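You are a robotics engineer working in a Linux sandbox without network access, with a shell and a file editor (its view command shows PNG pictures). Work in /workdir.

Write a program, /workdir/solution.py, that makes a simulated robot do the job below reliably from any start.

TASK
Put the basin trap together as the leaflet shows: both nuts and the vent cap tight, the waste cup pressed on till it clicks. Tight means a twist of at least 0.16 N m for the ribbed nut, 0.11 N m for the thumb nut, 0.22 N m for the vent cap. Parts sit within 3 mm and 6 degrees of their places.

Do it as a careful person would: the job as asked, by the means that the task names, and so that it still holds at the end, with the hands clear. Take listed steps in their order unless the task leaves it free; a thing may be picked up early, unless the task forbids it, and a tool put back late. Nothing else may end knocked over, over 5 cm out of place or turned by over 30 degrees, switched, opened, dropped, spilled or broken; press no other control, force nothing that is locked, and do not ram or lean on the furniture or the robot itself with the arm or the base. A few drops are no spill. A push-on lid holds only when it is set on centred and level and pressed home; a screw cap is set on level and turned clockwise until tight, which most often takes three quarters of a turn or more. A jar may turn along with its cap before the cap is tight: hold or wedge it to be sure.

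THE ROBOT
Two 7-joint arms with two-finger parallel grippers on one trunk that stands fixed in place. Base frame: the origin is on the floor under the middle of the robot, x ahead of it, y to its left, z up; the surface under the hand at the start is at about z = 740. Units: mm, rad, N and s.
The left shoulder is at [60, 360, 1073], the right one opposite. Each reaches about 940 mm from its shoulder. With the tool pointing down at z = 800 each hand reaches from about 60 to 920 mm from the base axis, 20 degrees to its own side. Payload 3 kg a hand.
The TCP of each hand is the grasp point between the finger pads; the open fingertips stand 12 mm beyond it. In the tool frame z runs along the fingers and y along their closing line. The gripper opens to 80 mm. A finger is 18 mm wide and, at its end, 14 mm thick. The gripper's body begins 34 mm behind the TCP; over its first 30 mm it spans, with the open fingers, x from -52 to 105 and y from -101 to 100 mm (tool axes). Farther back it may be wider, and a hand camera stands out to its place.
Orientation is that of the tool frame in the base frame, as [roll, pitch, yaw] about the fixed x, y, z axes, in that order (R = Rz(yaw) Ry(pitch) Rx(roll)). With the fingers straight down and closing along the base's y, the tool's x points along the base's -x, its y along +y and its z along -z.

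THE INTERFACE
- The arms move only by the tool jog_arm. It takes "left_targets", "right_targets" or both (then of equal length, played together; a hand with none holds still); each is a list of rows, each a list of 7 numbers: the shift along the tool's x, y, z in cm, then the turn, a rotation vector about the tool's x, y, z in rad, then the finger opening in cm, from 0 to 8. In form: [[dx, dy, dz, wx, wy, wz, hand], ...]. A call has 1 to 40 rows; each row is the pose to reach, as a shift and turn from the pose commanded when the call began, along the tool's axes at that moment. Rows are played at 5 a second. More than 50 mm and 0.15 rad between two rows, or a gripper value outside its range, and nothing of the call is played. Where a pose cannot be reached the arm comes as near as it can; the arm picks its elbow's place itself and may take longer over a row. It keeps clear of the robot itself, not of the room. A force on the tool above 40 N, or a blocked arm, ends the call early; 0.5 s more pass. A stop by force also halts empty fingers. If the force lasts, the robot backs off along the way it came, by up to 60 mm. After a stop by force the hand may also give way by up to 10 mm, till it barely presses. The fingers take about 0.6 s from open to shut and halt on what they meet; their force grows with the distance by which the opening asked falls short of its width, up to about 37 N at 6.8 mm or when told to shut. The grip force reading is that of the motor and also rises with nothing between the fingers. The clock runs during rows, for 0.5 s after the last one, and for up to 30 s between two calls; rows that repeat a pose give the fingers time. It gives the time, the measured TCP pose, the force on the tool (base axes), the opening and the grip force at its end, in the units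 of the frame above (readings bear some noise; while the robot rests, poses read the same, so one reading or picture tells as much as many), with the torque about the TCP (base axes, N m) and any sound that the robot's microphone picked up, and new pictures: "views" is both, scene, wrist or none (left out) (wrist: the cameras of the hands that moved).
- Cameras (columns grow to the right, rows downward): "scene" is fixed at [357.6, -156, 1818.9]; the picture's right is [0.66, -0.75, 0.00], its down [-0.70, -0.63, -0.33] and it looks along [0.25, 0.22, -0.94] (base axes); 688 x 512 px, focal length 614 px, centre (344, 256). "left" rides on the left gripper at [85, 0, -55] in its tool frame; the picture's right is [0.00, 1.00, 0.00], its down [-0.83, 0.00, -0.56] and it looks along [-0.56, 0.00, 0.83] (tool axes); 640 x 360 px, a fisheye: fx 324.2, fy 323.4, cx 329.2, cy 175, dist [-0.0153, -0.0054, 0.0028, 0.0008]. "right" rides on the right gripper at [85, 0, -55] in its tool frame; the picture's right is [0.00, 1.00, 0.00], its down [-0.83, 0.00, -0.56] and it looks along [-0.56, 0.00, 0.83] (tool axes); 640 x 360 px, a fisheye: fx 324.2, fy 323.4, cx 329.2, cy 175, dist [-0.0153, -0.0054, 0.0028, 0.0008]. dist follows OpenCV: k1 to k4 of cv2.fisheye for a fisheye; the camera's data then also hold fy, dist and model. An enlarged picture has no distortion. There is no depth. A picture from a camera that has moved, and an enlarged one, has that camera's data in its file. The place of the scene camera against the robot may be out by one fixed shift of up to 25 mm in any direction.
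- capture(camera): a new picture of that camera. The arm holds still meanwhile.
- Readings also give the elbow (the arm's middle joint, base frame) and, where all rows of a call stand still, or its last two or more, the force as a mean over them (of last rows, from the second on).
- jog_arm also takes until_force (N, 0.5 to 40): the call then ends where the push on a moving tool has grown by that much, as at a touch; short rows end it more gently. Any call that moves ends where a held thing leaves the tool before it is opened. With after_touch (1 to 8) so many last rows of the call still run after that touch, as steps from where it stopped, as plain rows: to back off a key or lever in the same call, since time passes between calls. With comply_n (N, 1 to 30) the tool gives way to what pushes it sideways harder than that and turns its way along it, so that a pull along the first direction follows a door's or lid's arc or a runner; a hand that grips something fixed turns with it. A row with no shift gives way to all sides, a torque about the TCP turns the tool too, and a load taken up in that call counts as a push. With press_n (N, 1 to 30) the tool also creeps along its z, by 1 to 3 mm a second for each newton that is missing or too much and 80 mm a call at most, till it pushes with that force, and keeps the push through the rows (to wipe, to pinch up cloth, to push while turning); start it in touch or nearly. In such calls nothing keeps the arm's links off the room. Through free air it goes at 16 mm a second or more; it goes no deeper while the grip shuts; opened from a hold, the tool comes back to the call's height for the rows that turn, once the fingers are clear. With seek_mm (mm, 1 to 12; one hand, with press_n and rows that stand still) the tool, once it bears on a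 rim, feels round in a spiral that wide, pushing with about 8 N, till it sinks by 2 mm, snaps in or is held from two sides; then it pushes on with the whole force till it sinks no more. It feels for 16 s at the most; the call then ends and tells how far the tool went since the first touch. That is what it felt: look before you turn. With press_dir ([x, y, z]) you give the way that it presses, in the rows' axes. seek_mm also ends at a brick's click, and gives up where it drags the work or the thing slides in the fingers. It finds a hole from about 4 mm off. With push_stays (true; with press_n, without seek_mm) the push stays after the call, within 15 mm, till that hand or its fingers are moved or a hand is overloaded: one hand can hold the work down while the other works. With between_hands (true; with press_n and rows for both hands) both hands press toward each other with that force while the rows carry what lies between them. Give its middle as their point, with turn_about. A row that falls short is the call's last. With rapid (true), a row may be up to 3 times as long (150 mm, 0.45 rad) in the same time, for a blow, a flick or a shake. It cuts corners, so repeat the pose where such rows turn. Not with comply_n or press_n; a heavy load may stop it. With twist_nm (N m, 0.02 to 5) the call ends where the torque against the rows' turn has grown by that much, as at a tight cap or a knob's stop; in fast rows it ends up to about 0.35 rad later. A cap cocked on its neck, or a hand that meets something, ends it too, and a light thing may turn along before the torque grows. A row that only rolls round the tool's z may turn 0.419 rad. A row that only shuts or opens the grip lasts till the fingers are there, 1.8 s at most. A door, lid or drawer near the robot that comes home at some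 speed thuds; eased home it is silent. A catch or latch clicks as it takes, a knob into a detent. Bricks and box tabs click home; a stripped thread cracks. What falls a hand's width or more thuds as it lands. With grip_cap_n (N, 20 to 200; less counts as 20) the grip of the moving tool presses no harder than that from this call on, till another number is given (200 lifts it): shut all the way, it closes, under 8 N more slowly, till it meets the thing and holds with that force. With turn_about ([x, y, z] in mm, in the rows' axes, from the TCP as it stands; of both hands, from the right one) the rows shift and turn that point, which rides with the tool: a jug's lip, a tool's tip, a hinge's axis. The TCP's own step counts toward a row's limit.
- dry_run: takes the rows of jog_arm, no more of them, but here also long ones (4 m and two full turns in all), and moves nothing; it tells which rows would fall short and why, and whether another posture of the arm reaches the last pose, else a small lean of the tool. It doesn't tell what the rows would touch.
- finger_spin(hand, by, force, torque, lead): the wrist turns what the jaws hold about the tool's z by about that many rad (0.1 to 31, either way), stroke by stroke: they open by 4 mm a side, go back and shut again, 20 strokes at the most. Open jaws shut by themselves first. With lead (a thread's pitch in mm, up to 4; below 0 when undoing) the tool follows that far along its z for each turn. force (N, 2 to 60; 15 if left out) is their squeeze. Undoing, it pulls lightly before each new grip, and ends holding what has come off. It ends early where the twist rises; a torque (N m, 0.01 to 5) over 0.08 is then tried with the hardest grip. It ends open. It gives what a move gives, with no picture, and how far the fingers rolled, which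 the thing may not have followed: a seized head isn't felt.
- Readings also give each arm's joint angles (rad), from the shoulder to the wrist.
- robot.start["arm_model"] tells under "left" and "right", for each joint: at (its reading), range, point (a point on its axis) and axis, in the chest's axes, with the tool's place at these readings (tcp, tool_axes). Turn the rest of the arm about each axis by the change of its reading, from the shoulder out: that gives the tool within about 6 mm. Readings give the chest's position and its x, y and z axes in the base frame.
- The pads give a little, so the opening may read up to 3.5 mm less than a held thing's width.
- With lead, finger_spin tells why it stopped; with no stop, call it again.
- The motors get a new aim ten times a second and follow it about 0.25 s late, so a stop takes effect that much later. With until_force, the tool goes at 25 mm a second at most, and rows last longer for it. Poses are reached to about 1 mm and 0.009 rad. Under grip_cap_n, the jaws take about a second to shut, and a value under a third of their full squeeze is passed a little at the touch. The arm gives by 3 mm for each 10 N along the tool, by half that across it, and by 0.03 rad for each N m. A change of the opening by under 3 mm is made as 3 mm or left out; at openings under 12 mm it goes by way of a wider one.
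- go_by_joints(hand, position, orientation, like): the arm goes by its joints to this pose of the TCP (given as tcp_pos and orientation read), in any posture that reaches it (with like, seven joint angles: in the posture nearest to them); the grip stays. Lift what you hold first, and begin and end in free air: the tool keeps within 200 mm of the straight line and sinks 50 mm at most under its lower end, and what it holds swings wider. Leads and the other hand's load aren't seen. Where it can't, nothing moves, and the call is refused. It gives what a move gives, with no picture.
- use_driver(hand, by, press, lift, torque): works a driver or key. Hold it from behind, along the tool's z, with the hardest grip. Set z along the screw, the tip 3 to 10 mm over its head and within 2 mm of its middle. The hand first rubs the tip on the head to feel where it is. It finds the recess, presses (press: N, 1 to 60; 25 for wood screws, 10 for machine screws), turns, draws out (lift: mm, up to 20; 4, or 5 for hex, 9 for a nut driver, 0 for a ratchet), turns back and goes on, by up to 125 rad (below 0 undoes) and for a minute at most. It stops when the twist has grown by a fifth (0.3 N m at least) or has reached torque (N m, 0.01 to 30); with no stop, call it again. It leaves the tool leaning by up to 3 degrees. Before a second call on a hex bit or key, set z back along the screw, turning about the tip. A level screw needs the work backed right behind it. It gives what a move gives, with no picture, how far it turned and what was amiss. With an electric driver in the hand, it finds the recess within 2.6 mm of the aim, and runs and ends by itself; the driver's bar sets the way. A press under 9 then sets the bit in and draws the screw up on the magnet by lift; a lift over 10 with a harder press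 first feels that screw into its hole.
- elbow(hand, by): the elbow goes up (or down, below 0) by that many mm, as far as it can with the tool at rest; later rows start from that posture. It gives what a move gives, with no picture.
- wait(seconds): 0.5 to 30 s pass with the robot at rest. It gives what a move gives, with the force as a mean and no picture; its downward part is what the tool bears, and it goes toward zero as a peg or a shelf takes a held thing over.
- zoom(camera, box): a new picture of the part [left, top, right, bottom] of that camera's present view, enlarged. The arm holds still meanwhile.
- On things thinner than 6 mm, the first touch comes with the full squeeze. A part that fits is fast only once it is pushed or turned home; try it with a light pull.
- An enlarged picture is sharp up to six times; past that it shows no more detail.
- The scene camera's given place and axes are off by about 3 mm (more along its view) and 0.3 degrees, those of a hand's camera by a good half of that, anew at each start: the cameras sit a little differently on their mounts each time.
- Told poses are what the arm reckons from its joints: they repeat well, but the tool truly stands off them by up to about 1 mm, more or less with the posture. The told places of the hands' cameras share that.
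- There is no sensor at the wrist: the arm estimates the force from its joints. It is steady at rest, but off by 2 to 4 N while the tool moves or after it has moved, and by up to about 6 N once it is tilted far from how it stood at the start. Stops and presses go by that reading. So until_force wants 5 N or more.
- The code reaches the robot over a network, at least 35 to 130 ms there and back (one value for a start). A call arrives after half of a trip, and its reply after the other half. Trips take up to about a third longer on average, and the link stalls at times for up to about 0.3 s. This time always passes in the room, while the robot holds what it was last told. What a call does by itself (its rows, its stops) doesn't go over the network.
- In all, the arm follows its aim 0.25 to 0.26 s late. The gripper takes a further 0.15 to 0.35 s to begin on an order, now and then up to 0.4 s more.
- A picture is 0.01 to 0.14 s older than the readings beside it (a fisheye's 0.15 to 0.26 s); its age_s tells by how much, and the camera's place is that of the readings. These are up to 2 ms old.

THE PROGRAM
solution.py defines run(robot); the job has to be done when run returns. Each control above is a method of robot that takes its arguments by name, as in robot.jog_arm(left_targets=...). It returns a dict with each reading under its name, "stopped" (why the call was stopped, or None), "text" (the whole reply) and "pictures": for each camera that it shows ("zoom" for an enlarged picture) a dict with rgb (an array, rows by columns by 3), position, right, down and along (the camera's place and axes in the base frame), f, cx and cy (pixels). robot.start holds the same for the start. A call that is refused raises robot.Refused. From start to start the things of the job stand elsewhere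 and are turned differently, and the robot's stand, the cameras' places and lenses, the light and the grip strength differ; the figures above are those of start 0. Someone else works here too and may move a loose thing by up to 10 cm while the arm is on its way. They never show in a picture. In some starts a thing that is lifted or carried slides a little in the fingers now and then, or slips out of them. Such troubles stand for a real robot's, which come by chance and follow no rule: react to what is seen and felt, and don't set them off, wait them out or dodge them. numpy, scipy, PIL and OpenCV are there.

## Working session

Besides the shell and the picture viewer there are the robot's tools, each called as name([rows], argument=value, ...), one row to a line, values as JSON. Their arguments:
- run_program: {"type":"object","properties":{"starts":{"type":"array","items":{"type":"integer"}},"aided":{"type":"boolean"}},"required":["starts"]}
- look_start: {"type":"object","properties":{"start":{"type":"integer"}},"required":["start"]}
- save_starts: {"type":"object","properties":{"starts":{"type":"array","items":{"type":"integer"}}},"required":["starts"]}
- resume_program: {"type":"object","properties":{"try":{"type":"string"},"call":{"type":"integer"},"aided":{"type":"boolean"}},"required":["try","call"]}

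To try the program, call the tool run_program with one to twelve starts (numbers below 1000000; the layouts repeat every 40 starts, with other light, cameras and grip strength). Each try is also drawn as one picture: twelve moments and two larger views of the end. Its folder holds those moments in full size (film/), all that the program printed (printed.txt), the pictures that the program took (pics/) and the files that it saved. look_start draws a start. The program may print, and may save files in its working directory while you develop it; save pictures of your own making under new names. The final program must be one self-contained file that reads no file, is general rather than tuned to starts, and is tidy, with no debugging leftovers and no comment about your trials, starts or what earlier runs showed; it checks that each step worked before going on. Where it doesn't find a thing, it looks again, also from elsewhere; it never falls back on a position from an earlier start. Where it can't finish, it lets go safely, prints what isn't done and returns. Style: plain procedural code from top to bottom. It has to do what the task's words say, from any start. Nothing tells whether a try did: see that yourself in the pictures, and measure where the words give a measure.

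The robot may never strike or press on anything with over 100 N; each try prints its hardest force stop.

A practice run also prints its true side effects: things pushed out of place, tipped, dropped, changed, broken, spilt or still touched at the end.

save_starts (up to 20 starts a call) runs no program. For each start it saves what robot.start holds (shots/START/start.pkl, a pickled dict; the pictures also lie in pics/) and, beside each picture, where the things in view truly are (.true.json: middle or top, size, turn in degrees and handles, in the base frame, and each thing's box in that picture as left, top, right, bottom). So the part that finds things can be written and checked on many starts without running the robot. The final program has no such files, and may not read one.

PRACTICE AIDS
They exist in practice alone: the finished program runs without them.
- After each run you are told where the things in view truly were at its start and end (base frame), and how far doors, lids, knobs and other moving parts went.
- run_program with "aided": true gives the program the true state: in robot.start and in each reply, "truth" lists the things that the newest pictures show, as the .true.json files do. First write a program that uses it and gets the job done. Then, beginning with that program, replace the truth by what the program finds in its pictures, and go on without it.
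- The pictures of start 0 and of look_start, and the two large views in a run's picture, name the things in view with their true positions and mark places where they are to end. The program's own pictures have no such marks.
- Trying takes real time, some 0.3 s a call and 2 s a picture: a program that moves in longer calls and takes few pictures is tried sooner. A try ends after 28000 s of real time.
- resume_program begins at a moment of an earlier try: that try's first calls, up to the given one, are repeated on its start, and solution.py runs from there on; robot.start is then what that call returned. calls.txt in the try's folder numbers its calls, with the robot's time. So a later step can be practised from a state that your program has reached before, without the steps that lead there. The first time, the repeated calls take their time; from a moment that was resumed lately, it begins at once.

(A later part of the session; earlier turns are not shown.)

```bash
cd /workdir; ls; wc -l src/*; ls runs | tail -30
```

```text
__pycache__
data
dev
pics
runs
shots
solution.py
src
start0
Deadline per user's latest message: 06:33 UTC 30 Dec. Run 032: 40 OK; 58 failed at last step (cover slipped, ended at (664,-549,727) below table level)
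Cover landing on edge can SINK into the table slab (centre z 724-738, creeps 1 mm/s) - seen twice (025, 032_58). Thumb on layout 18 rolls only ~1 rad/stroke -> needs >4 finger_spin calls.
dev/x_drop.py = drop-recovery harness (new API): dev/rs.sh TRY CALL < dev/x_drop.py, edit PLAN at top.
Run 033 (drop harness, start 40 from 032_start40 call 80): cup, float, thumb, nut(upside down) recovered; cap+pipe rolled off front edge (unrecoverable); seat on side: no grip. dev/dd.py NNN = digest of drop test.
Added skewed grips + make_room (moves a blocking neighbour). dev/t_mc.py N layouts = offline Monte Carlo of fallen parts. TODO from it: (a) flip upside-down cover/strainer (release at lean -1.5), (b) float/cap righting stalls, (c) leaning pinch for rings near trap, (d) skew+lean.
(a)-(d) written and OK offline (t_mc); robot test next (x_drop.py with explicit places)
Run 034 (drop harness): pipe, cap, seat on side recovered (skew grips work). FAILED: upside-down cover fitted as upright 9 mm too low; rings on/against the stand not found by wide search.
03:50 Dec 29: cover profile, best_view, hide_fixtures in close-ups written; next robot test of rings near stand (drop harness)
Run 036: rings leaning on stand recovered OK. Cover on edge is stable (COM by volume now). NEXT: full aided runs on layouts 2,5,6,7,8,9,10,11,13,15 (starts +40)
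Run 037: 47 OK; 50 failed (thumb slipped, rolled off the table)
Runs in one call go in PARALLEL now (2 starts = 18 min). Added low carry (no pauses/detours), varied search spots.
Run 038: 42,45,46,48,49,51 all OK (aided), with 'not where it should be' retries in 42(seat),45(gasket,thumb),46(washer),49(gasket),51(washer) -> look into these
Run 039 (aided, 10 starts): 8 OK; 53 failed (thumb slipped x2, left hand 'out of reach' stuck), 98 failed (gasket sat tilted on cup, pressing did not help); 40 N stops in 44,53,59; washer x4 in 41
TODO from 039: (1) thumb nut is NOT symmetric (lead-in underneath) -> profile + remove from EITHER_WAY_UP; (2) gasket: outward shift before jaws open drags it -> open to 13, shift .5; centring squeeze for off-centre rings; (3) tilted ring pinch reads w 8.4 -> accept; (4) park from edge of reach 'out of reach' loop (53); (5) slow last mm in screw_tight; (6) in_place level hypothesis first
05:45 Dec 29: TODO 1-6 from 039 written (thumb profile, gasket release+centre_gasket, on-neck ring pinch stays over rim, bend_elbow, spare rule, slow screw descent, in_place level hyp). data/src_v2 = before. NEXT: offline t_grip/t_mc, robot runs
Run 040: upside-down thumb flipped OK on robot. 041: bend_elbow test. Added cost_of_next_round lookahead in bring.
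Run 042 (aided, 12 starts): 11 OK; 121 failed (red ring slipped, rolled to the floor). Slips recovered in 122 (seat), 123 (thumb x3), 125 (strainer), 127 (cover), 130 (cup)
  198 src/10_shapes.py
  150 src/20_fit.py
  178 src/30_motion.py
  225 src/40_survey.py
  222 src/50_reach.py
  120 src/60_look.py
   90 src/65_search.py
  348 src/70_take.py
  275 src/80_mount.py
 1806 total
038_start42
038_start45
038_start46
038_start48
038_start49
038_start51
039_start41
039_start44
039_start52
039_start53
039_start54
039_start55
039_start56
039_start59
039_start83
039_start98
040_start40
041_start53
042_start120
042_start121
042_start122
042_start123
042_start125
042_start127
042_start130
042_start133
042_start137
042_start138
042_start53
042_start98
```

```bash
cd /workdir; for s in 98 127 130 138; do echo "=== $s"; python3 dev/dig.py 042_start$s | grep -v examine | cut -c1-220 | grep -n -i -B6 -A6 -E "not where|Trouble|force" | head -70; done
```

```text
=== 98
17-[102 t272]   FIT 13 aim_at pipe [672.34 218.99 739.14] d(tool) [-3.  -2.7  0.9] tilt [ 0.1 -0.1] up 0 share 0.99 sup 98 col 0.91  true [671.0, 218.0, 782.0] tilt 0
18-[140 t334]   FIT 23 aim_at nut [555.41  -1.8  739.58] d(tool) [-2.3 -3.   0.4] tilt [0.2 0.3] up 0 share 0.95 sup 64 col 0.93  true [554.0, -3.0, 753.0] tilt 0
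19-[159 t462] spin<screw_tight finger_spin l [790.1 116.7 885.4] w 75.8 F [-1.1  0.7  3. ] {'by': 20, 'torque': 0.3} ['fingers rolled: 15.865', 'strokes: 8', 'stopped: TWIST']
20-[163 t468]   FIT 26 in_place nut [791.43 116.78 851.07] d(tool) [0.1 0.1 0.4] tilt [ 0.1 -0. ] up 0 share 0.72 sup 26 col 0.94  true [790.0, 115.0, 864.0] tilt 0
21-[163 t468]   FIT 27 in_place nut [791.66 116.29 850.94] d(tool) [-0.4  0.   0.6] tilt [ 0.9 -0. ] up 1 share 0.75 sup 23 col 0.95  true [790.0, 115.0, 864.0] tilt 0
22-[186 t508]   FIT 33 aim_at seat [ 621.31 -108.61  748.69] d(tool) [-7.4 -9.3 -8.7] tilt [-0.1  0.1] up 0 share 0.05 sup -99 col 0.01  true [585.0, -45.0, 752.0] tilt 0
23:[186 t508] !! TROUBLE in mount the valve seat is not where it should be
24-[186 t508] == search seat
25-[250 t729] spin<screw_tight finger_spin l [791.   25.8 912.3] w 67.8 F [1.9 0.7 1.3] {'by': 20, 'torque': 0.36, 'lead': 3} ['fingers rolled: 10.769', 'strokes: 7']
26-[251 t769] spin<screw_tight finger_spin l [789.8  26.7 909.6] w 67.8 F [-0.3  1.   2.7] {'by': 20, 'torque': 0.36, 'lead': 3} ['fingers rolled: 5.323', 'strokes: 4', 'stopped: TWIST']
27:[274 t813] press_down<finish  l [792.1 116.3 952. ] w 44.2 F [0.4 2.4 2.9] {'until_force': 30} ['heard: snap', 'TOUCH']
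28-[280 t824]   FIT 62 aim_at gasket [809.9  318.16 756.83] d(tool) [ 2.8 -0.2  0.2] tilt [ 0.1 -0. ] up 0 share 0.98 sup 80 col 0.87  true [809.0, 316.0, 760.0] tilt 0
29-[299 t857]   FIT 67 aim_at strainer [821.06 401.97 756.79] d(tool) [-1.3 -2.9  0.2] tilt [-0.2  0. ] up 0 share 0.89 sup 60 col 0.73  true [820.0, 400.0, 762.0] tilt 0
30-[315 t885]   FIT 72 aim_at thumb [622.46 222.91 740.34] d(tool) [-1.8 -2.9 -0.3] tilt [-0.1 -0.1] up 0 share 0.97 sup 42 col 0.92  true [621.0, 221.0, 746.0] tilt 0
31-[337 t997] spin<screw_tight finger_spin l [789.8 119.3 973.9] w 38.4 F [-1.6  1.7  2.3] {'by': 20, 'torque': 0.2, 'lead': 1} ['fingers rolled: 8.779', 'strokes: 8']
32-[338 t1065] spin<screw_tight finger_spin l [789.7 119.4 973.4] w 38.1 F [-0.4  2.1  1.3] {'by': 20, 'torque': 0.2, 'lead': 1} ['fingers rolled: 7.051', 'strokes: 7']
33-[339 t1132] spin<screw_tight finger_spin l [789.4 119.6 972.6] w 38.1 F [ 1.5 -0.1  3.1] {'by': 20, 'torque': 0.2, 'lead': 1} ['fingers rolled: 7.034', 'strokes: 7']
34-[340 t1199] spin<screw_tight finger_spin l [789.5 119.5 972.1] w 37.8 F [ 0.9 -0.1  1.9] {'by': 20, 'torque': 0.2, 'lead': 1} ['fingers rolled: 7.069', 'strokes: 7']
35-[341 t1263] spin<screw_tight finger_spin l [789.2 119.8 972.4] w 37.8 F [0.  1.1 2. ] {'by': 20, 'torque': 0.2, 'lead': 1} ['fingers rolled: 5.061', 'strokes: 7']
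36-[342 t1312] spin<screw_tight finger_spin l [789.5 120.2 974.6] w 37.4 F [-1.   1.2  3.1] {'by': 20, 'torque': 0.2, 'lead': 1} ['fingers rolled: 3.054', 'strokes: 5', 'stopped: TWIST']
37-[353 t1340] raise_elbow<travel elbow l [ 790.4  115.5 1013.2] w 80.0 F [0.4 2.6 2.6] {'by': 200} ['left hand out of reach, approached as far as the arm can: row 1']
38-[356 t1348]   FIT 77 aim_at cover [678.03 -13.61 739.13] d(tool) [ 2.  -3.4  0.9] tilt [-0.1  0.2] up 0 share 0.98 sup 43 col 0.85  true [676.0, -15.0, 751.0] tilt 0
39-[373 t1379] END mounted 12 real 1958 s cpu 100 s
40:Trouble: the valve seat is not where it should be.
41-The trap is put together.
42-
=== 127
5-[30 t82] raise_elbow<travel elbow l [ 536.7 -184.3  919.7] w 80.0 F [ 3.3  0.5 -0.7] {'by': 200} ['left hand out of reach, approached as far as the arm can: row 1']
6-[43 t114] raise_elbow<park elbow r [ 349.3 -429.7 1121.7] w 80.0 F [ 1.5 -0.8 -0.3] {'by': 200} ['right hand out of reach, approached as far as the arm can: row 1']
7-[48 t126] raise_elbow<travel elbow l [ 537.  -274.1  930. ] w 80.0 F [ 1.   0.9 -0.8] {'by': 200} ['left hand out of reach, approached as far as the arm can: row 1']
8-[52 t136] raise_elbow<park elbow l [ 350.2  429.7 1123.4] w 80.0 F [ 2.5  0.2 -0.2] {'by': 200} ['left hand out of reach, approached as far as the arm can: row 1']
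9-[55 t142] == bring seat
10-[57 t154]   FIT 10 aim_at seat [ 520.5  -398.51  742.62] d(tool) [-1.4 10.5 -2.3] tilt [-27.5  -0.2] up 0 share 0.18 sup -73 col 0.01  true [582.0, -449.0, 752.0] tilt 0
11:[57 t154] !! TROUBLE in bring the valve seat is not where it should be
12:[57 t154] !! TROUBLE in make_handy the valve seat is not where it should be
13-[57 t154] == search seat
14-[69 t186] raise_elbow<park elbow r [ 350.7 -431.3 1123.7] w 80.0 F [ 0.9 -1.2 -0.4] {'by': 200} ['right hand out of reach, approached as far as the arm can: row 1']
15-[83 t211]   FIT 22 check_load pipe [ 538.19 -183.15  905.12] d(tool) [-0.3 -0.1  0.1] tilt [0.1 0.1] up 1 share 0.98 sup 67 col 0.93  true [539.0, -183.0, 948.0] tilt 1
16-[125 t281]   FIT 34 check_load nut [ 540.41 -184.32  960.24] d(tool) [-0.   0.3  0. ] tilt [0.7 0.1] up 1 share 0.98 sup 67 col 0.91  true [540.0, -184.0, 973.0] tilt 0
17-[137 t380] spin<screw_tight finger_spin l [ 539.2 -184.2  885.8] w 65.6 F [ 1.5  1.7 -1.1] {'by': 20, 'torque': 0.3} ['fingers rolled: 15.533', 'strokes: 6']
18-[138 t404] spin<screw_tight finger_spin l [ 539.7 -184.1  885.9] w 64.6 F [ 3.3 -0.1  0.2] {'by': 20, 'torque': 0.3} ['fingers rolled: 0.489', 'strokes: 2', 'stopped: TWIST']
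19-[146 t428] raise_elbow<travel elbow r [584.8 171.8 796.2] w 15.4 F [-0.9 -0.8 -1.9] {'by': 200} ['right hand out of reach, approached as far as the arm can: row 1']
20-[217 t642] spin<screw_tight finger_spin r [ 540.2 -275.2  908.2] w 67.2 F [-0.5  0.6 -1.8] {'by': 20, 'torque': 0.36, 'lead': 3} ['fingers rolled: 15.516', 'strokes: 8', 'stopped: the twist at the wrist rose to the torqu
21-[222 t648] == search cup
22:[249 t712] press_down<finish  l [ 540.5 -185.   952.1] w 43.2 F [0.8 1.6 0.4] {'until_force': 30} ['heard: snap', 'TOUCH']
23-[317 t918] spin<screw_tight finger_spin r [ 540.9 -186.   972.8] w 37.8 F [ 1.9 -2.   1.5] {'by': 20, 'torque': 0.2, 'lead': 1} ['fingers rolled: 18.151', 'strokes: 7']
24-[318 t982] spin<screw_tight finger_spin r [ 540.6 -186.6  970.4] w 37.8 F [ 0.3 -1.1  0.6] {'by': 20, 'torque': 0.2, 'lead': 1} ['fingers rolled: 15.708', 'strokes: 6']
25-[319 t1019] spin<screw_tight finger_spin r [ 540.7 -186.   969.5] w 37.8 F [ 1.1 -0.8  0. ] {'by': 20, 'torque': 0.2, 'lead': 1} ['fingers rolled: 3.648', 'strokes: 4', 'stopped: TWIST
26-[335 t1053] take<fetch  r [ 406.6 -382.5  781.6] w 0.0 F [ 0.  -0.3 -0.4]  ['stopped in row 4 (right hand): the held thing left the tool; the commanded pose is now the measured one']
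27:[335 t1053] !! TROUBLE in mount the drain cover slipped out of the fingers
28-[335 t1053] == search cover
29-[362 t1103] END mounted 12 real 1359 s cpu 90 s
30:Trouble: the valve seat is not where it should be.
31:Trouble: the drain cover slipped out of the fingers.
32-The trap is put together.
33-
=== 130
5-[54 t133] == bring float
6-[65 t161] == bring cap
7-[139 t365] spin<screw_tight finger_spin l [490.3 -34.2 886.9] w 75.4 F [-0.6  0.3 -1.2] {'by': 20, 'torque': 0.3} ['fingers rolled: 15.708', 'strokes: 6']
8-[140 t388] spin<screw_tight finger_spin l [490.7 -32.6 886.7] w 74.5 F [-0.4  0.3 -0.9] {'by': 20, 'torque': 0.3} ['fingers rolled: 0.035', 'strokes: 2', 'stopped: TWIST']
9-[144 t394]   FIT 25 in_place nut [491.16 -34.88 851.18] d(tool) [ 0.2 -0.1  0.3] tilt [-0.  0.] up 0 share 0.71 sup 20 col 0.94  true [490.0, -35.0, 864.0] tilt 0
10-[168 t443]   FIT 32 aim_at seat [ 371.81 -109.25  750.97] d(tool) [-10.7  -2.4 -11. ] tilt [ 0.  -0.2] up 0 share 0.13 sup -70 col 0.02  true [276.0, -70.0, 752.0] tilt 0
11:[168 t443] !! TROUBLE in mount the valve seat is not where it should be
12-[168 t443] == search seat
13-[199 t511] raise_elbow<park elbow r [ 348.2 -428.8 1124. ] w 79.9 F [ 0.6  0.6 -0.7] {'by': 200} ['right hand out of reach, approached as far as the arm can: row 1']
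14-[201 t520] raise_elbow<travel elbow l [ 360.1 -220.2  802.9] w 25.4 F [-0.2 -0.4 -0.3] {'by': 200} ['left hand out of reach, approached as far as the arm can: row 1']
15-[240 t679] spin<screw_tight finger_spin r [ 490.2 -124.9  909.2] w 67.5 F [ 0.3 -0.2  0.4] {'by': 20, 'torque': 0.36, 'lead': 3} ['fingers rolled: 15.952', 'strokes: 8', 'stopped: the twist at the wrist rose to the torqu
16-[254 t708] travel<set_on  l [507.5  69.5 907.7] w 0.0 F [-0.6 -0.5 -0.6]  ['stopped in row 15 (left hand): the held thing left the tool; the commanded pose is now the measured one']
17:[254 t708] !! TROUBLE in mount the waste cup slipped out of the fingers
18-[254 t708] == search cup
19:[285 t792] press_down<finish  r [490.8 -35.2 952.7] w 43.9 F [-0.2 -0.7  2.8] {'until_force': 30} ['heard: snap', 'TOUCH']
20-[353 t999] spin<screw_tight finger_spin r [491.6 -36.9 974.1] w 37.6 F [-0.2 -1.1  0.1] {'by': 20, 'torque': 0.2, 'lead': 1} ['fingers rolled: 18.151', 'strokes: 7']
21-[354 t1061] spin<screw_tight finger_spin r [491.6 -36.9 972. ] w 37.8 F [-0.9 -1.5  0.4] {'by': 20, 'torque': 0.2, 'lead': 1} ['fingers rolled: 15.708', 'strokes: 6']
22-[355 t1096] spin<screw_tight finger_spin r [491.9 -36.4 972. ] w 37.8 F [-1.  -0.6  0.4] {'by': 20, 'torque': 0.2, 'lead': 1} ['fingers rolled: 3.648', 'strokes: 4', 'stopped: TWIST']
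23-[383 t1157] END mounted 12 real 1388 s cpu 91 s
24:Trouble: the valve seat is not where it should be.
25:Trouble: the waste cup slipped out of the fingers.
26-The trap is put together.
27-
=== 138
15-[139 t338]   FIT 23 aim_at nut [553.49  -3.12 739.5 ] d(tool) [-0.7 -2.7  0.5] tilt [-0.3  0.3] up 0 share 0.94 sup 60 col 0.93  true [554.0, -3.0, 753.0] tilt 0
16-[157 t451] spin<screw_tight finger_spin l [790.1 116.4 886.9] w 75.4 F [-1.3  0.9 -0.9] {'by': 20, 'torque': 0.3} ['fingers rolled: 15.359', 'strokes: 6']
17-[158 t475] spin<screw_tight finger_spin l [790.5 115.9 886.8] w 74.5 F [-0.3  0.6 -0.5] {'by': 20, 'torque': 0.3} ['fingers rolled: 0.209', 'strokes: 2', 'stopped: TWIST']
18-[162 t481]   FIT 26 in_place nut [789.6  116.   851.15] d(tool) [0.4 0.1 0.4] tilt [-0.1 -0.1] up 0 share 0.68 sup 14 col 0.94  true [790.0, 115.0, 864.0] tilt 0
19-[162 t481]   FIT 27 in_place nut [789.96 115.4  850.76] d(tool) [-0.3  0.2  0.7] tilt [ 0.7 -0. ] up 1 share 0.74 sup 19 col 0.95  true [790.0, 115.0, 864.0] tilt 0
20-[226 t593]   FIT 45 set_on seat [788.83  26.03 873.27] d(tool) [ 2.3 -0.6 -2.6] tilt [-0.1  0.4] up 0 share 0.88 sup 35 col 0.68  true [790.0, 25.0, 883.0] tilt 0
21:[236 t634] spin<screw_tight finger_spin l [790.7  26.5 915.7] w 44.9 F [11.2 -5.1  0.5] {'by': 20, 'torque': 0.36, 'lead': 3} ['stopped: the force on the tool passed its limit at 41 N (the readings are from after the sto
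22-[237 t699] spin<screw_tight finger_spin l [790.4  26.4 909.7] w 67.6 F [-1.2  1.4  0.9] {'by': 20, 'torque': 0.36, 'lead': 3} ['fingers rolled: 13.526', 'strokes: 6']
23-[238 t715] spin<screw_tight finger_spin l [789.6  25.8 909.2] w 67.4 F [0.7 0.4 0.8] {'by': 20, 'torque': 0.36, 'lead': 3} ['fingers rolled: 1.1', 'strokes: 3', 'stopped: TWIST']
24:[260 t760] press_down<finish  l [790.  115.7 952.5] w 43.2 F [-0.3 -0.8  2.3] {'until_force': 30} ['heard: snap', 'TOUCH']
25-[291 t818]   FIT 59 check_load strainer [ 791.67  114.18 1008.77] d(tool) [-1.2 -0.5  0.5] tilt [-0.3  0. ] up 0 share 0.70 sup 21 col 0.81  true [792.0, 114.0, 1015.0] tilt 0
26-[323 t949] spin<screw_tight finger_spin l [791.3 115.1 976.6] w 58.2 F [0.1 0.6 0.3] {'by': 20, 'torque': 0.2, 'lead': 1} ['fingers rolled: 8.046', 'strokes: 7']
27-[324 t1016] spin<screw_tight finger_spin l [790.8 115.  975.5] w 38.0 F [-0.3  0.3 -0.3] {'by': 20, 'torque': 0.2, 'lead': 1} ['fingers rolled: 7.156', 'strokes: 7']
28-[325 t1077] spin<screw_tight finger_spin l [790.1 115.2 974.4] w 38.2 F [-0.1  0.7 -0.8] {'by': 20, 'torque': 0.2, 'lead': 1} ['fingers rolled: 8.133', 'strokes: 7']
29-[326 t1139] spin<screw_tight finger_spin l [790.2 115.4 974.5] w 38.0 F [-0.2  0.8  1.2] {'by': 20, 'torque': 0.2, 'lead': 1} ['fingers rolled: 8.168', 'strokes: 7']
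30-[327 t1185] spin<screw_tight finger_spin l [789.8 115.3 974.3] w 37.5 F [0.4 2.  1.8] {'by': 20, 'torque': 0.2, 'lead': 1} ['fingers rolled: 6.353', 'strokes: 5', 'stopped: TWIST']
```

```bash
cd /workdir; cat src/10_shapes.py src/20_fit.py
```

```text
"""Puts the basin trap together as the leaflet shows. Units: mm, rad, N."""
from collections import namedtuple

import cv2
import numpy as np
from scipy.optimize import least_squares, linear_sum_assignment
from scipy.spatial.transform import Rotation

UP = np.array([0.0, 0.0, 1.0])
TABLE = 740.0


# ---------------------------------------------------------------- the parts

def ring_profile(inner, outer, height, inner_bevel, outer_bevel):
    a, b = inner_bevel, outer_bevel
    return [(inner + a, 0), (outer - b, 0), (outer, b), (outer, height - b), (outer - b, height),
            (inner + a, height), (inner, height - a), (inner, a)]


# Every part is round. Its half section is a list of (radius, height over its foot).
# The two necks of the trap body count their heights from their rims.
PROFILE = {
    'pipe': [(13.35, 0), (15, 0), (15.95, 1), (15.95, 56.1), (16, 56.1), (16, 62), (15.95, 62), (15.95, 84), (15, 85), (13.35, 85)],
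    'washer': ring_profile(16.5, 20.65, 8, 1.0, 0.8),
    'nut': [(22.7, 0), (25.9, 0), (25.9, 23.8), (24.7, 25), (16.75, 25), (16.75, 22.5), (21.4, 22.5), (21.4, 1.3)],
    'ring': ring_profile(18.55, 23.4, 5, 1.3, 1.3),
    'seat': [(0, 0), (10.8, 0), (12, 1.2), (12, 14.3), (15.95, 14.3), (15.95, 22), (14.95, 23), (9.65, 23), (8.45, 21.8),
             (8.45, 3), (0, 3)],
    'float': [(0, 0), (7.1, 0), (8, 0.9), (8, 15), (7.1, 15.9), (6, 15.9), (6, 31.8), (5.15, 32.7), (0, 32.7)],
    'cap': [(19.65, 0), (22.75, 0), (22.75, 39.5), (21.5, 40.8), (0, 40.8), (0, 38), (18.4, 38), (18.4, 1.25)],
    'cup': [(16.5, 0), (20.4, 0), (20.4, 35.8), (28.3, 35.8), (28.3, 39.2), (20.4, 39.2), (20.4, 43.3), (19.4, 44.3),
            (17.35, 44.3), (17.35, 26), (4.5, 26), (4.5, 42.7), (3, 42.7), (3, 66.5), (2, 67.5), (0, 67.5), (0, 22),
            (16.5, 22)],
    'gasket': ring_profile(20.9, 28.3, 6, 1.0, 0.4),
    'strainer': [(3.6, 0), (28.3, 0), (28.3, 2), (27.3, 3), (8, 3), (8, 11), (3.6, 11)],
    'thumb': [(4.35, 0), (11.85, 0), (12.35, 0.6), (12.35, 11), (11.35, 12), (3.7, 12), (3.35, 11.65), (3.35, 1)],
    'cover': [(15, 0), (16.4, 0), (17.15, 0.8), (17.15, 11.6), (26.9, 11.6), (26.9, 16.25), (18, 18.8), (9, 20.4), (0, 21),
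              (0, 11.6), (13.5, 11.6), (13.5, 1.5)],
    'inlet': [(16.4, -40), (20.85, -40), (20.85, -1), (19.85, 0), (17.9, 0), (16.4, -1.5)],
    'vent': [(12.5, -45), (20.85, -45), (20.85, -22), (23.35, -22), (23.35, -18), (17.95, -18), (17.95, -1.2),
             (16.75, 0), (13.7, 0), (12.5, -1.2)],
}
RADIUS = {name: max(r for r, z in section) for name, section in PROFILE.items()}
BORE = {name: min(r for r, z in section) for name, section in PROFILE.items()}
HEIGHT = {name: max(z for r, z in section) for name, section in PROFILE.items()}
RINGS = ('washer', 'ring', 'gasket')
TITLE = {'pipe': 'inlet pipe', 'washer': 'blue washer', 'nut': 'ribbed nut', 'ring': 'red ring', 'seat': 'valve seat',
         'float': 'valve float', 'cap': 'vent cap', 'cup': 'waste cup', 'gasket': 'black gasket', 'strainer': 'strainer',
         'thumb': 'thumb nut', 'cover': 'drain cover', 'inlet': 'inlet neck', 'vent': 'vent neck'}

# The leaflet's steps in their order. Each gives the part's neck and what it is aimed at, then three heights of its
# foot over the neck's rim: where it is clear of everything, where the hand brings it, and where it ends.
Step = namedtuple('Step', 'neck guide clear set_on home')
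STEPS = {
    'pipe': Step('inlet', 'inlet', 0, -30.5, -30.5),
    'washer': Step('inlet', 'pipe', 54.5, 52.5, 0),
    'nut': Step('inlet', 'pipe', 54.5, -4.5, -13.5),
    'ring': Step('vent', 'vent', 0, -1.2, -18),
    'seat': Step('vent', 'vent', 0, -14.3, -14.3),
    'float': Step('vent', 'seat', 8.7, -11.5, -11),
    'cap': Step('vent', 'seat', 22.5, -2.4, -12),
    'cup': Step('inlet', 'pipe', 54.5, 36.4, 35.1),
    'gasket': Step('inlet', 'cup', 102.6, 78, 74.3),
    'strainer': Step('inlet', 'cup', 102.6, 80.4, 80.4),
    'thumb': Step('inlet', 'cup', 102.6, 96.7, 91.8),
    'cover': Step('inlet', 'thumb', 104, 92, 92),
}
# The height of the fingertips over a part's foot and the opening that the jaws then read. Rings are held by their wall.
GRIP = {'pipe': (62, 31.2), 'washer': (1.6, 5), 'nut': (17, 50.7), 'ring': (1.4, 5.5), 'seat': (15.5, 31.2),
        'float': (22, 10.6), 'cap': (22, 45.5), 'cup': (28, 55.6), 'gasket': (1.4, 7.8), 'strainer': (4, 14.8),
        'thumb': (2.2, 23.6), 'cover': (5, 52.4)}
# A part that has fallen over is gripped where it is widest, so far over its foot.
WAIST = {'pipe': 60, 'nut': 15, 'seat': 18, 'float': 14, 'cap': 22, 'cup': 37.5, 'strainer': 3, 'thumb': 9, 'cover': 13.5}
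# The twist to which the threads are turned (N m), well over what counts as tight, and their pitch.
THREADS = {'nut': (0.3, 3), 'cap': (0.36, 3), 'thumb': (0.2, 1)}
# A ring is tipped by so much as it goes on, so that its far side hooks over first.
HOOK = {'washer': 0.11, 'ring': 0.11, 'gasket': 0.0}
# The jaws open so far to let go of a ring.
RELEASE = {'washer': 18, 'ring': 17, 'gasket': 13}
FINGERTIP = 12.3
PALM = 34.0


def steps_before(name):
    return list(STEPS)[:list(STEPS).index(name)]


# ---------------------------------------------------------------- geometry

def unit(v):
    return v / np.maximum(np.linalg.norm(v, axis=-1, keepdims=True), 1e-9)


def turn(vector):
    return Rotation.from_rotvec(vector).as_matrix()


def angle_between(a, b):
    return float(np.arccos(np.clip(a @ b, -1, 1)))


def swing(a, b):
    """The shortest turn that takes the direction a to b."""
    normal = np.cross(a, b)
    if np.linalg.norm(normal) < 1e-6:
        normal = np.cross(a, [0.6, 0.8, 0.0])
    return turn(unit(normal) * angle_between(a, b))


def circle(radius, height, count):
    a = (np.arange(count) + 0.5) * 2 * np.pi / count
    return np.c_[radius * np.cos(a), radius * np.sin(a), np.full(count, float(height))]


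def hull_points(name, foot, axis, above=-99):
    """Points on the rims of a part that stands with its foot and axis as given."""
    local = np.vstack([circle(r, max(z, above), 20) for r, z in PROFILE[name]])
    return foot + local @ swing(UP, axis).T


def skin(name):
    """Circles on a part's surface, about a millimetre apart."""
    section = np.array(PROFILE[name], float)
    return np.array([circle(*(a + (b - a) * s), 20) for a, b in zip(section, np.roll(section, -1, 0))
                     for s in np.arange(0, 1, 1 / np.ceil(np.linalg.norm(b - a)))])


SKIN = {name: skin(name) for name in PROFILE}


def resting_tilts(name):
    """For each degree of tilt, the tilt (rad) at which a part comes to rest when it is let go so on the table."""
    rims, tilts = SKIN[name][:, 0], np.radians(np.arange(181))
    radii = np.hypot(rims[:, 0], rims[:, 1])
    moments = cv2.moments(np.float32(PROFILE[name]))
    middle = moments['m11'] / moments['m10']
    height = (np.outer(np.sin(tilts), radii) + np.outer(np.cos(tilts), middle - rims[:, 2])).max(1)
    lower = np.array([max(k - 3, 0) + height[max(k - 3, 0):k + 4].argmin() for k in range(181)])
    for _ in range(7):
        lower = lower[lower]
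    return tilts[lower]


RESTS = {name: resting_tilts(name) for name in STEPS}


def tilt_of(axis):
    return angle_between(axis, UP)


def upright(axis):
    return tilt_of(axis) < 0.15


def on_its_side(axis):
    return np.hypot(*axis[:2]) > 0.15


def level(axis):
    return abs(axis[2]) > np.cos(0.04)


def leaning(tilt, towards):
    """The axis of a part that is tilted so far in this direction."""
    return np.array([np.sin(tilt) * np.cos(towards), np.sin(tilt) * np.sin(towards), np.cos(tilt)])


def middle_of(name, foot, axis):
    return foot + axis * HEIGHT[name] / 2


def laid(name, place, axis):
    """The foot of a part with this axis that lies on the level of a place, with its middle over it."""
    foot = place - axis * HEIGHT[name] / 2
    return foot + UP * (place[2] - hull_points(name, foot, axis)[:, 2].min())


def project(picture, points):
    """The pixels at which a picture shows points of the base frame."""
    d = (points - picture['position']) @ np.array([picture['right'], picture['down'], picture['along']]).T
    x, y, z = d[..., 0], d[..., 1], d[..., 2]
    if picture.get('model') == 'fisheye':
        r = np.maximum(np.hypot(x, y), 1e-6)
        t = np.arctan2(r, z)
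        scale = t * np.polyval([*picture['dist'][::-1], 1], t * t) / r
    else:
        scale = 1 / np.maximum(z, 1e-3)
    return np.stack([picture['cx'] - 0.5 + picture['f'] * x * scale,
                     picture['cy'] - 0.5 + picture.get('fy', picture['f']) * y * scale], -1)


def paint_hull(mask, picture, points):
    if ((points - picture['position']) @ picture['along']).min() > 1 or picture.get('model') == 'fisheye':
        pixels = np.clip(project(picture, points), -5000, 5000).round().astype(np.int32)
        cv2.fillConvexPoly(mask, cv2.convexHull(pixels), 1)


# ---------------------------------------------------------------- measuring a part by its edges

# A measured pose, the share of the part's outline that lies on edges of the picture, and how much more of all its
# edges is borne out than not.
Fit = namedtuple('Fit', 'foot axis share support')


def in_sight(points, eye, stack):
    """Which points are seen from eye past a stack of parts, each given by its name and the height of its foot."""
    section = np.zeros((3200, 320), np.uint8)
    for name, height in stack:
        cv2.fillPoly(section, [np.round((np.array(PROFILE[name]) + [0, height + 160]) * 10).astype(np.int32)], 1)
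    section = cv2.erode(section, np.ones((3, 3), np.uint8))
    rays = points[:, None] + unit(eye - points)[:, None] * np.geomspace(0.3, 90, 160)[:, None]
    rows = np.clip((rays[..., 2] + 160.05) * 10, 0, 3199).astype(int)
    columns = np.clip((np.hypot(rays[..., 0], rays[..., 1]) + 0.05) * 10, 0, 319).astype(int)
    return ~section[rows, columns].any(1)


def visible_edges(name, eye, above, stack):
    """Points, tangents and weights of the edges seen from eye, in the part's frame. Outlines weigh 1, creases less."""
    section = np.array(PROFILE[name], float)
    points, tangents, weights = [], [], []
    for i, (r, z) in enumerate(section):
        r_next, z_next = section[(i + 1) % len(section)]
        sides = unit(np.array([section[i] - section[i - 1], [r_next - r, z_next - z]]))
        if r > 1 and sides[0] @ sides[1] < 0.95:
            radial = circle(1, 0, int(24 + 2.5 * r))
            rim = radial * r + UP * z
            facing = [((radial * dz - UP * dr) * (eye - rim)).sum(1) > 0 for dr, dz in sides]
            convex = sides[0, 0] * sides[1, 1] > sides[0, 1] * sides[1, 0]
            keep = facing[0] | facing[1] if convex else facing[0] & facing[1]
            points.append(rim[keep])
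            tangents.append(np.cross(UP, radial)[keep])
            weights.append(np.where(facing[0] ^ facing[1], 1.0, 0.4 if convex else 0.15)[keep])
        if r > 1 and r_next == r and z_next - z > 4 and np.hypot(*eye[:2]) > r + 1:
            heights = np.arange(z + 1, z_next - 0.5, 1.5)
            for sign in (-1, 1):
                a = np.arctan2(eye[1], eye[0]) + sign * np.arccos(r / np.hypot(*eye[:2]))
                points.append([r * np.cos(a), r * np.sin(a), 0] + np.outer(heights, UP))
                tangents.append(np.tile(UP, (len(heights), 1)))
                weights.append(np.full(len(heights), 0.15 if name in ('nut', 'cap', 'thumb', 'inlet', 'vent') else 1.0))
    points, tangents, weights = np.vstack(points), np.vstack(tangents), np.concatenate(weights)
    keep = in_sight(points, eye, [(name, 0), *stack]) & (points[:, 2] >= above)
    return points[keep], tangents[keep], weights[keep]


def edge_maps(rgb):
    """The smoothed picture; for twelve directions, how clearly each pixel lies on an edge across it (0 to 1); the grain."""
    smooth = cv2.GaussianBlur(np.sqrt(rgb.astype(np.float32)) * 16, (0, 0), 1.1)
    gx, gy = cv2.Sobel(smooth, -1, 1, 0) / 8, cv2.Sobel(smooth, -1, 0, 1) / 8
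    xx, xy, yy = (cv2.GaussianBlur(m.sum(2), (0, 0), 0.8) for m in (gx * gx, gx * gy, gy * gy))
    grain = float(np.median(np.sqrt(xx + yy)))
    across = [np.sqrt(np.abs(xx * c * c + 2 * xy * c * s + yy * s * s))
              for c, s in ((float(np.cos(a)), float(np.sin(a))) for a in np.arange(12) * np.pi / 12)]
    clear = [np.maximum(across[k] - across[(k + 6) % 12] - 0.6 * grain, 0) for k in range(12)]
    return smooth, [m / (m + 1.0 + grain) for m in clear], grain


def spread_maps(maps, width):
    """The edge maps with their edges widened by so many pixels, and how many times smaller they are made."""
    shrink = max(1, int(width / 1.5))
    size = 2 * int(width * 0.6) + 1
    wide = [cv2.dilate(m, np.ones((size, size), np.uint8))[::shrink, ::shrink] for m in maps]
    return np.array([np.pad(cv2.GaussianBlur(m, (0, 0), 0.6 * width / shrink), 1) for m in wide]), shrink


def fit_part(picture, name, foot, axis=UP, sideways=6.0, depth=4.0, tilt=0.0, above=-12, stack=()):
    """Lays a part's edges over those of an enlarged picture, searching so far round the given pose."""
    if 'edges' not in picture:
        picture['edges'] = edge_maps(picture['rgb'])
    smooth, maps, grain = picture['edges']
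    hidden = np.pad(picture['hidden'][3:-3, 3:-3], 3, constant_values=1)
    limit = np.array(hidden.shape[::-1]) - 1
    frame = swing(UP, axis)
    top = foot + axis * HEIGHT[name]
    sight = swing(UP, unit(top - picture['position']))
    px_per_mm = picture['f'] / ((top - picture['position']) @ picture['along'])
    span = np.array([sideways, sideways, depth, tilt, tilt])
    lever = max(RADIUS[name], 0.5 * (HEIGHT[name] - max(above, 0)))
    per_mm = np.array([1, 1, np.linalg.norm(top - picture['position']) / lever, 1.5 / lever, 1.5 / lever])

    def poses(x):
        return top + x[:, :3] @ sight.T, frame @ turn(np.c_[x[:, 3:], np.zeros(len(x))])

    def pixels(x, points):
        tops, frames = poses(x)
        return project(picture, tops[:, None] + (points - UP * HEIGHT[name]) @ frames.transpose(0, 2, 1))

    def edges(x):
        tops, frames = poses(x[None])
        eye = (picture['position'] - tops[0]) @ frames[0] + UP * HEIGHT[name]
        points, tangents, weights = visible_edges(name, eye, above, stack)
        at = pixels(x[None], points)[0]
        normals = unit(pixels(x[None], points + 0.1 * tangents)[0] - at)[:, ::-1] * [1, -1]
        u, v = np.clip(at.round(), 0, limit).astype(int).T
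        keep = hidden[v, u] == 0
        return points[keep], normals[keep], weights[keep]

    def scores(x, seen, spread):
        (points, normals, weights), (wide, shrink) = seen, spread
        bins = np.round(np.arctan2(normals[:, 1], normals[:, 0]) * 12 / np.pi).astype(int) % 12
        at = np.clip(pixels(x, points) / shrink + 1.5, 0, np.array(wide.shape[:0:-1]) - 1).astype(int)
        return wide[bins, at[..., 1], at[..., 0]] @ weights / max(weights.sum(), 1)

    def snap(x, seen, reach):
        points, normals, weights = seen
        at = pixels(x[None], points)[0]
        steps = np.arange(-reach - 1.5, reach + 1.6, 0.5)
        line = (at[:, None] + normals[:, None] * steps[:, None]).astype(np.float32)
        along = normals[:, None, ::-1].astype(np.float32) * np.float32([1, -1])
        colours = sum(cv2.remap(smooth, line + k * along, None, cv2.INTER_LINEAR) for k in (-4, -2, 0, 2, 4)) / 5
        slope = np.linalg.norm(colours[:, 4:] - colours[:, :-4], axis=2) / 2
        before, here, after = slope[:, :-2], slope[:, 1:-1], slope[:, 2:]
        peaks = np.where((here >= before) & (here > after), here, 0)
        pick = np.arange(len(at)), (peaks * np.exp(-(steps[3:-3] / reach) ** 2)).argmax(1)
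        shift = steps[3:-3][pick[1]] + 0.25 * (after - before)[pick] / np.maximum((2 * here - before - after)[pick], 1e-6)
        clear = np.clip(peaks[pick] / (0.5 + grain) - 0.7, 0, 1)
        return at + normals * np.where(clear > 0, shift, 0)[:, None], clear

    random = np.random.default_rng(0)
    cloud = random.uniform(-1, 1, (2500, 5)) * span * random.choice([0.3, 1, 1], (2500, 5))
    best = np.zeros(5)
    for blur in (1.6, 0.8, 0.4, 0.2, 0.1):
        if blur > 0.4 and (span / per_mm).max() < 3 * blur:
            continue
        spread = spread_maps(maps, max(blur * px_per_mm, 1.0))
        for _ in range(3):
            seen = edges(best)
            if len(seen[0]) < 15:
                return Fit(foot, axis, 0.0, -99.0)
            leaders = cloud[np.argsort(-scores(cloud, seen, spread))[:30]]
            best = leaders[0]
            noise = random.normal(0, 1, (600, 5)) * np.minimum(blur * per_mm, span / 2) * random.choice([0.3, 0.7, 1.5], (600, 1))
            cloud = np.clip(np.vstack([leaders, np.tile(leaders, (20, 1)) + noise]), -1.2 * span, 1.2 * span)
    seen = points, normals, weights = edges(best)
    if len(points) < 15:
        return Fit(foot, axis, 0.0, -99.0)
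    for reach in (2.5, 2.0, 1.5):
        found, clear = snap(best, seen, reach)

        def misses(y):
            return np.r_[((pixels((y * span)[None], points)[0] - found) * normals).sum(1) * np.sqrt(weights) * clear, y]

        best = least_squares(misses, best / np.maximum(span, 1e-9), loss='soft_l1', f_scale=0.5).x * span
    tops, frames = poses(best[None])
    axis, clear = frames[0][:, 2], snap(best, seen, 2.0)[1]
    return Fit(tops[0] - axis * HEIGHT[name], axis, np.average(clear, weights=weights ** 3), weights @ (clear - 0.6))
```

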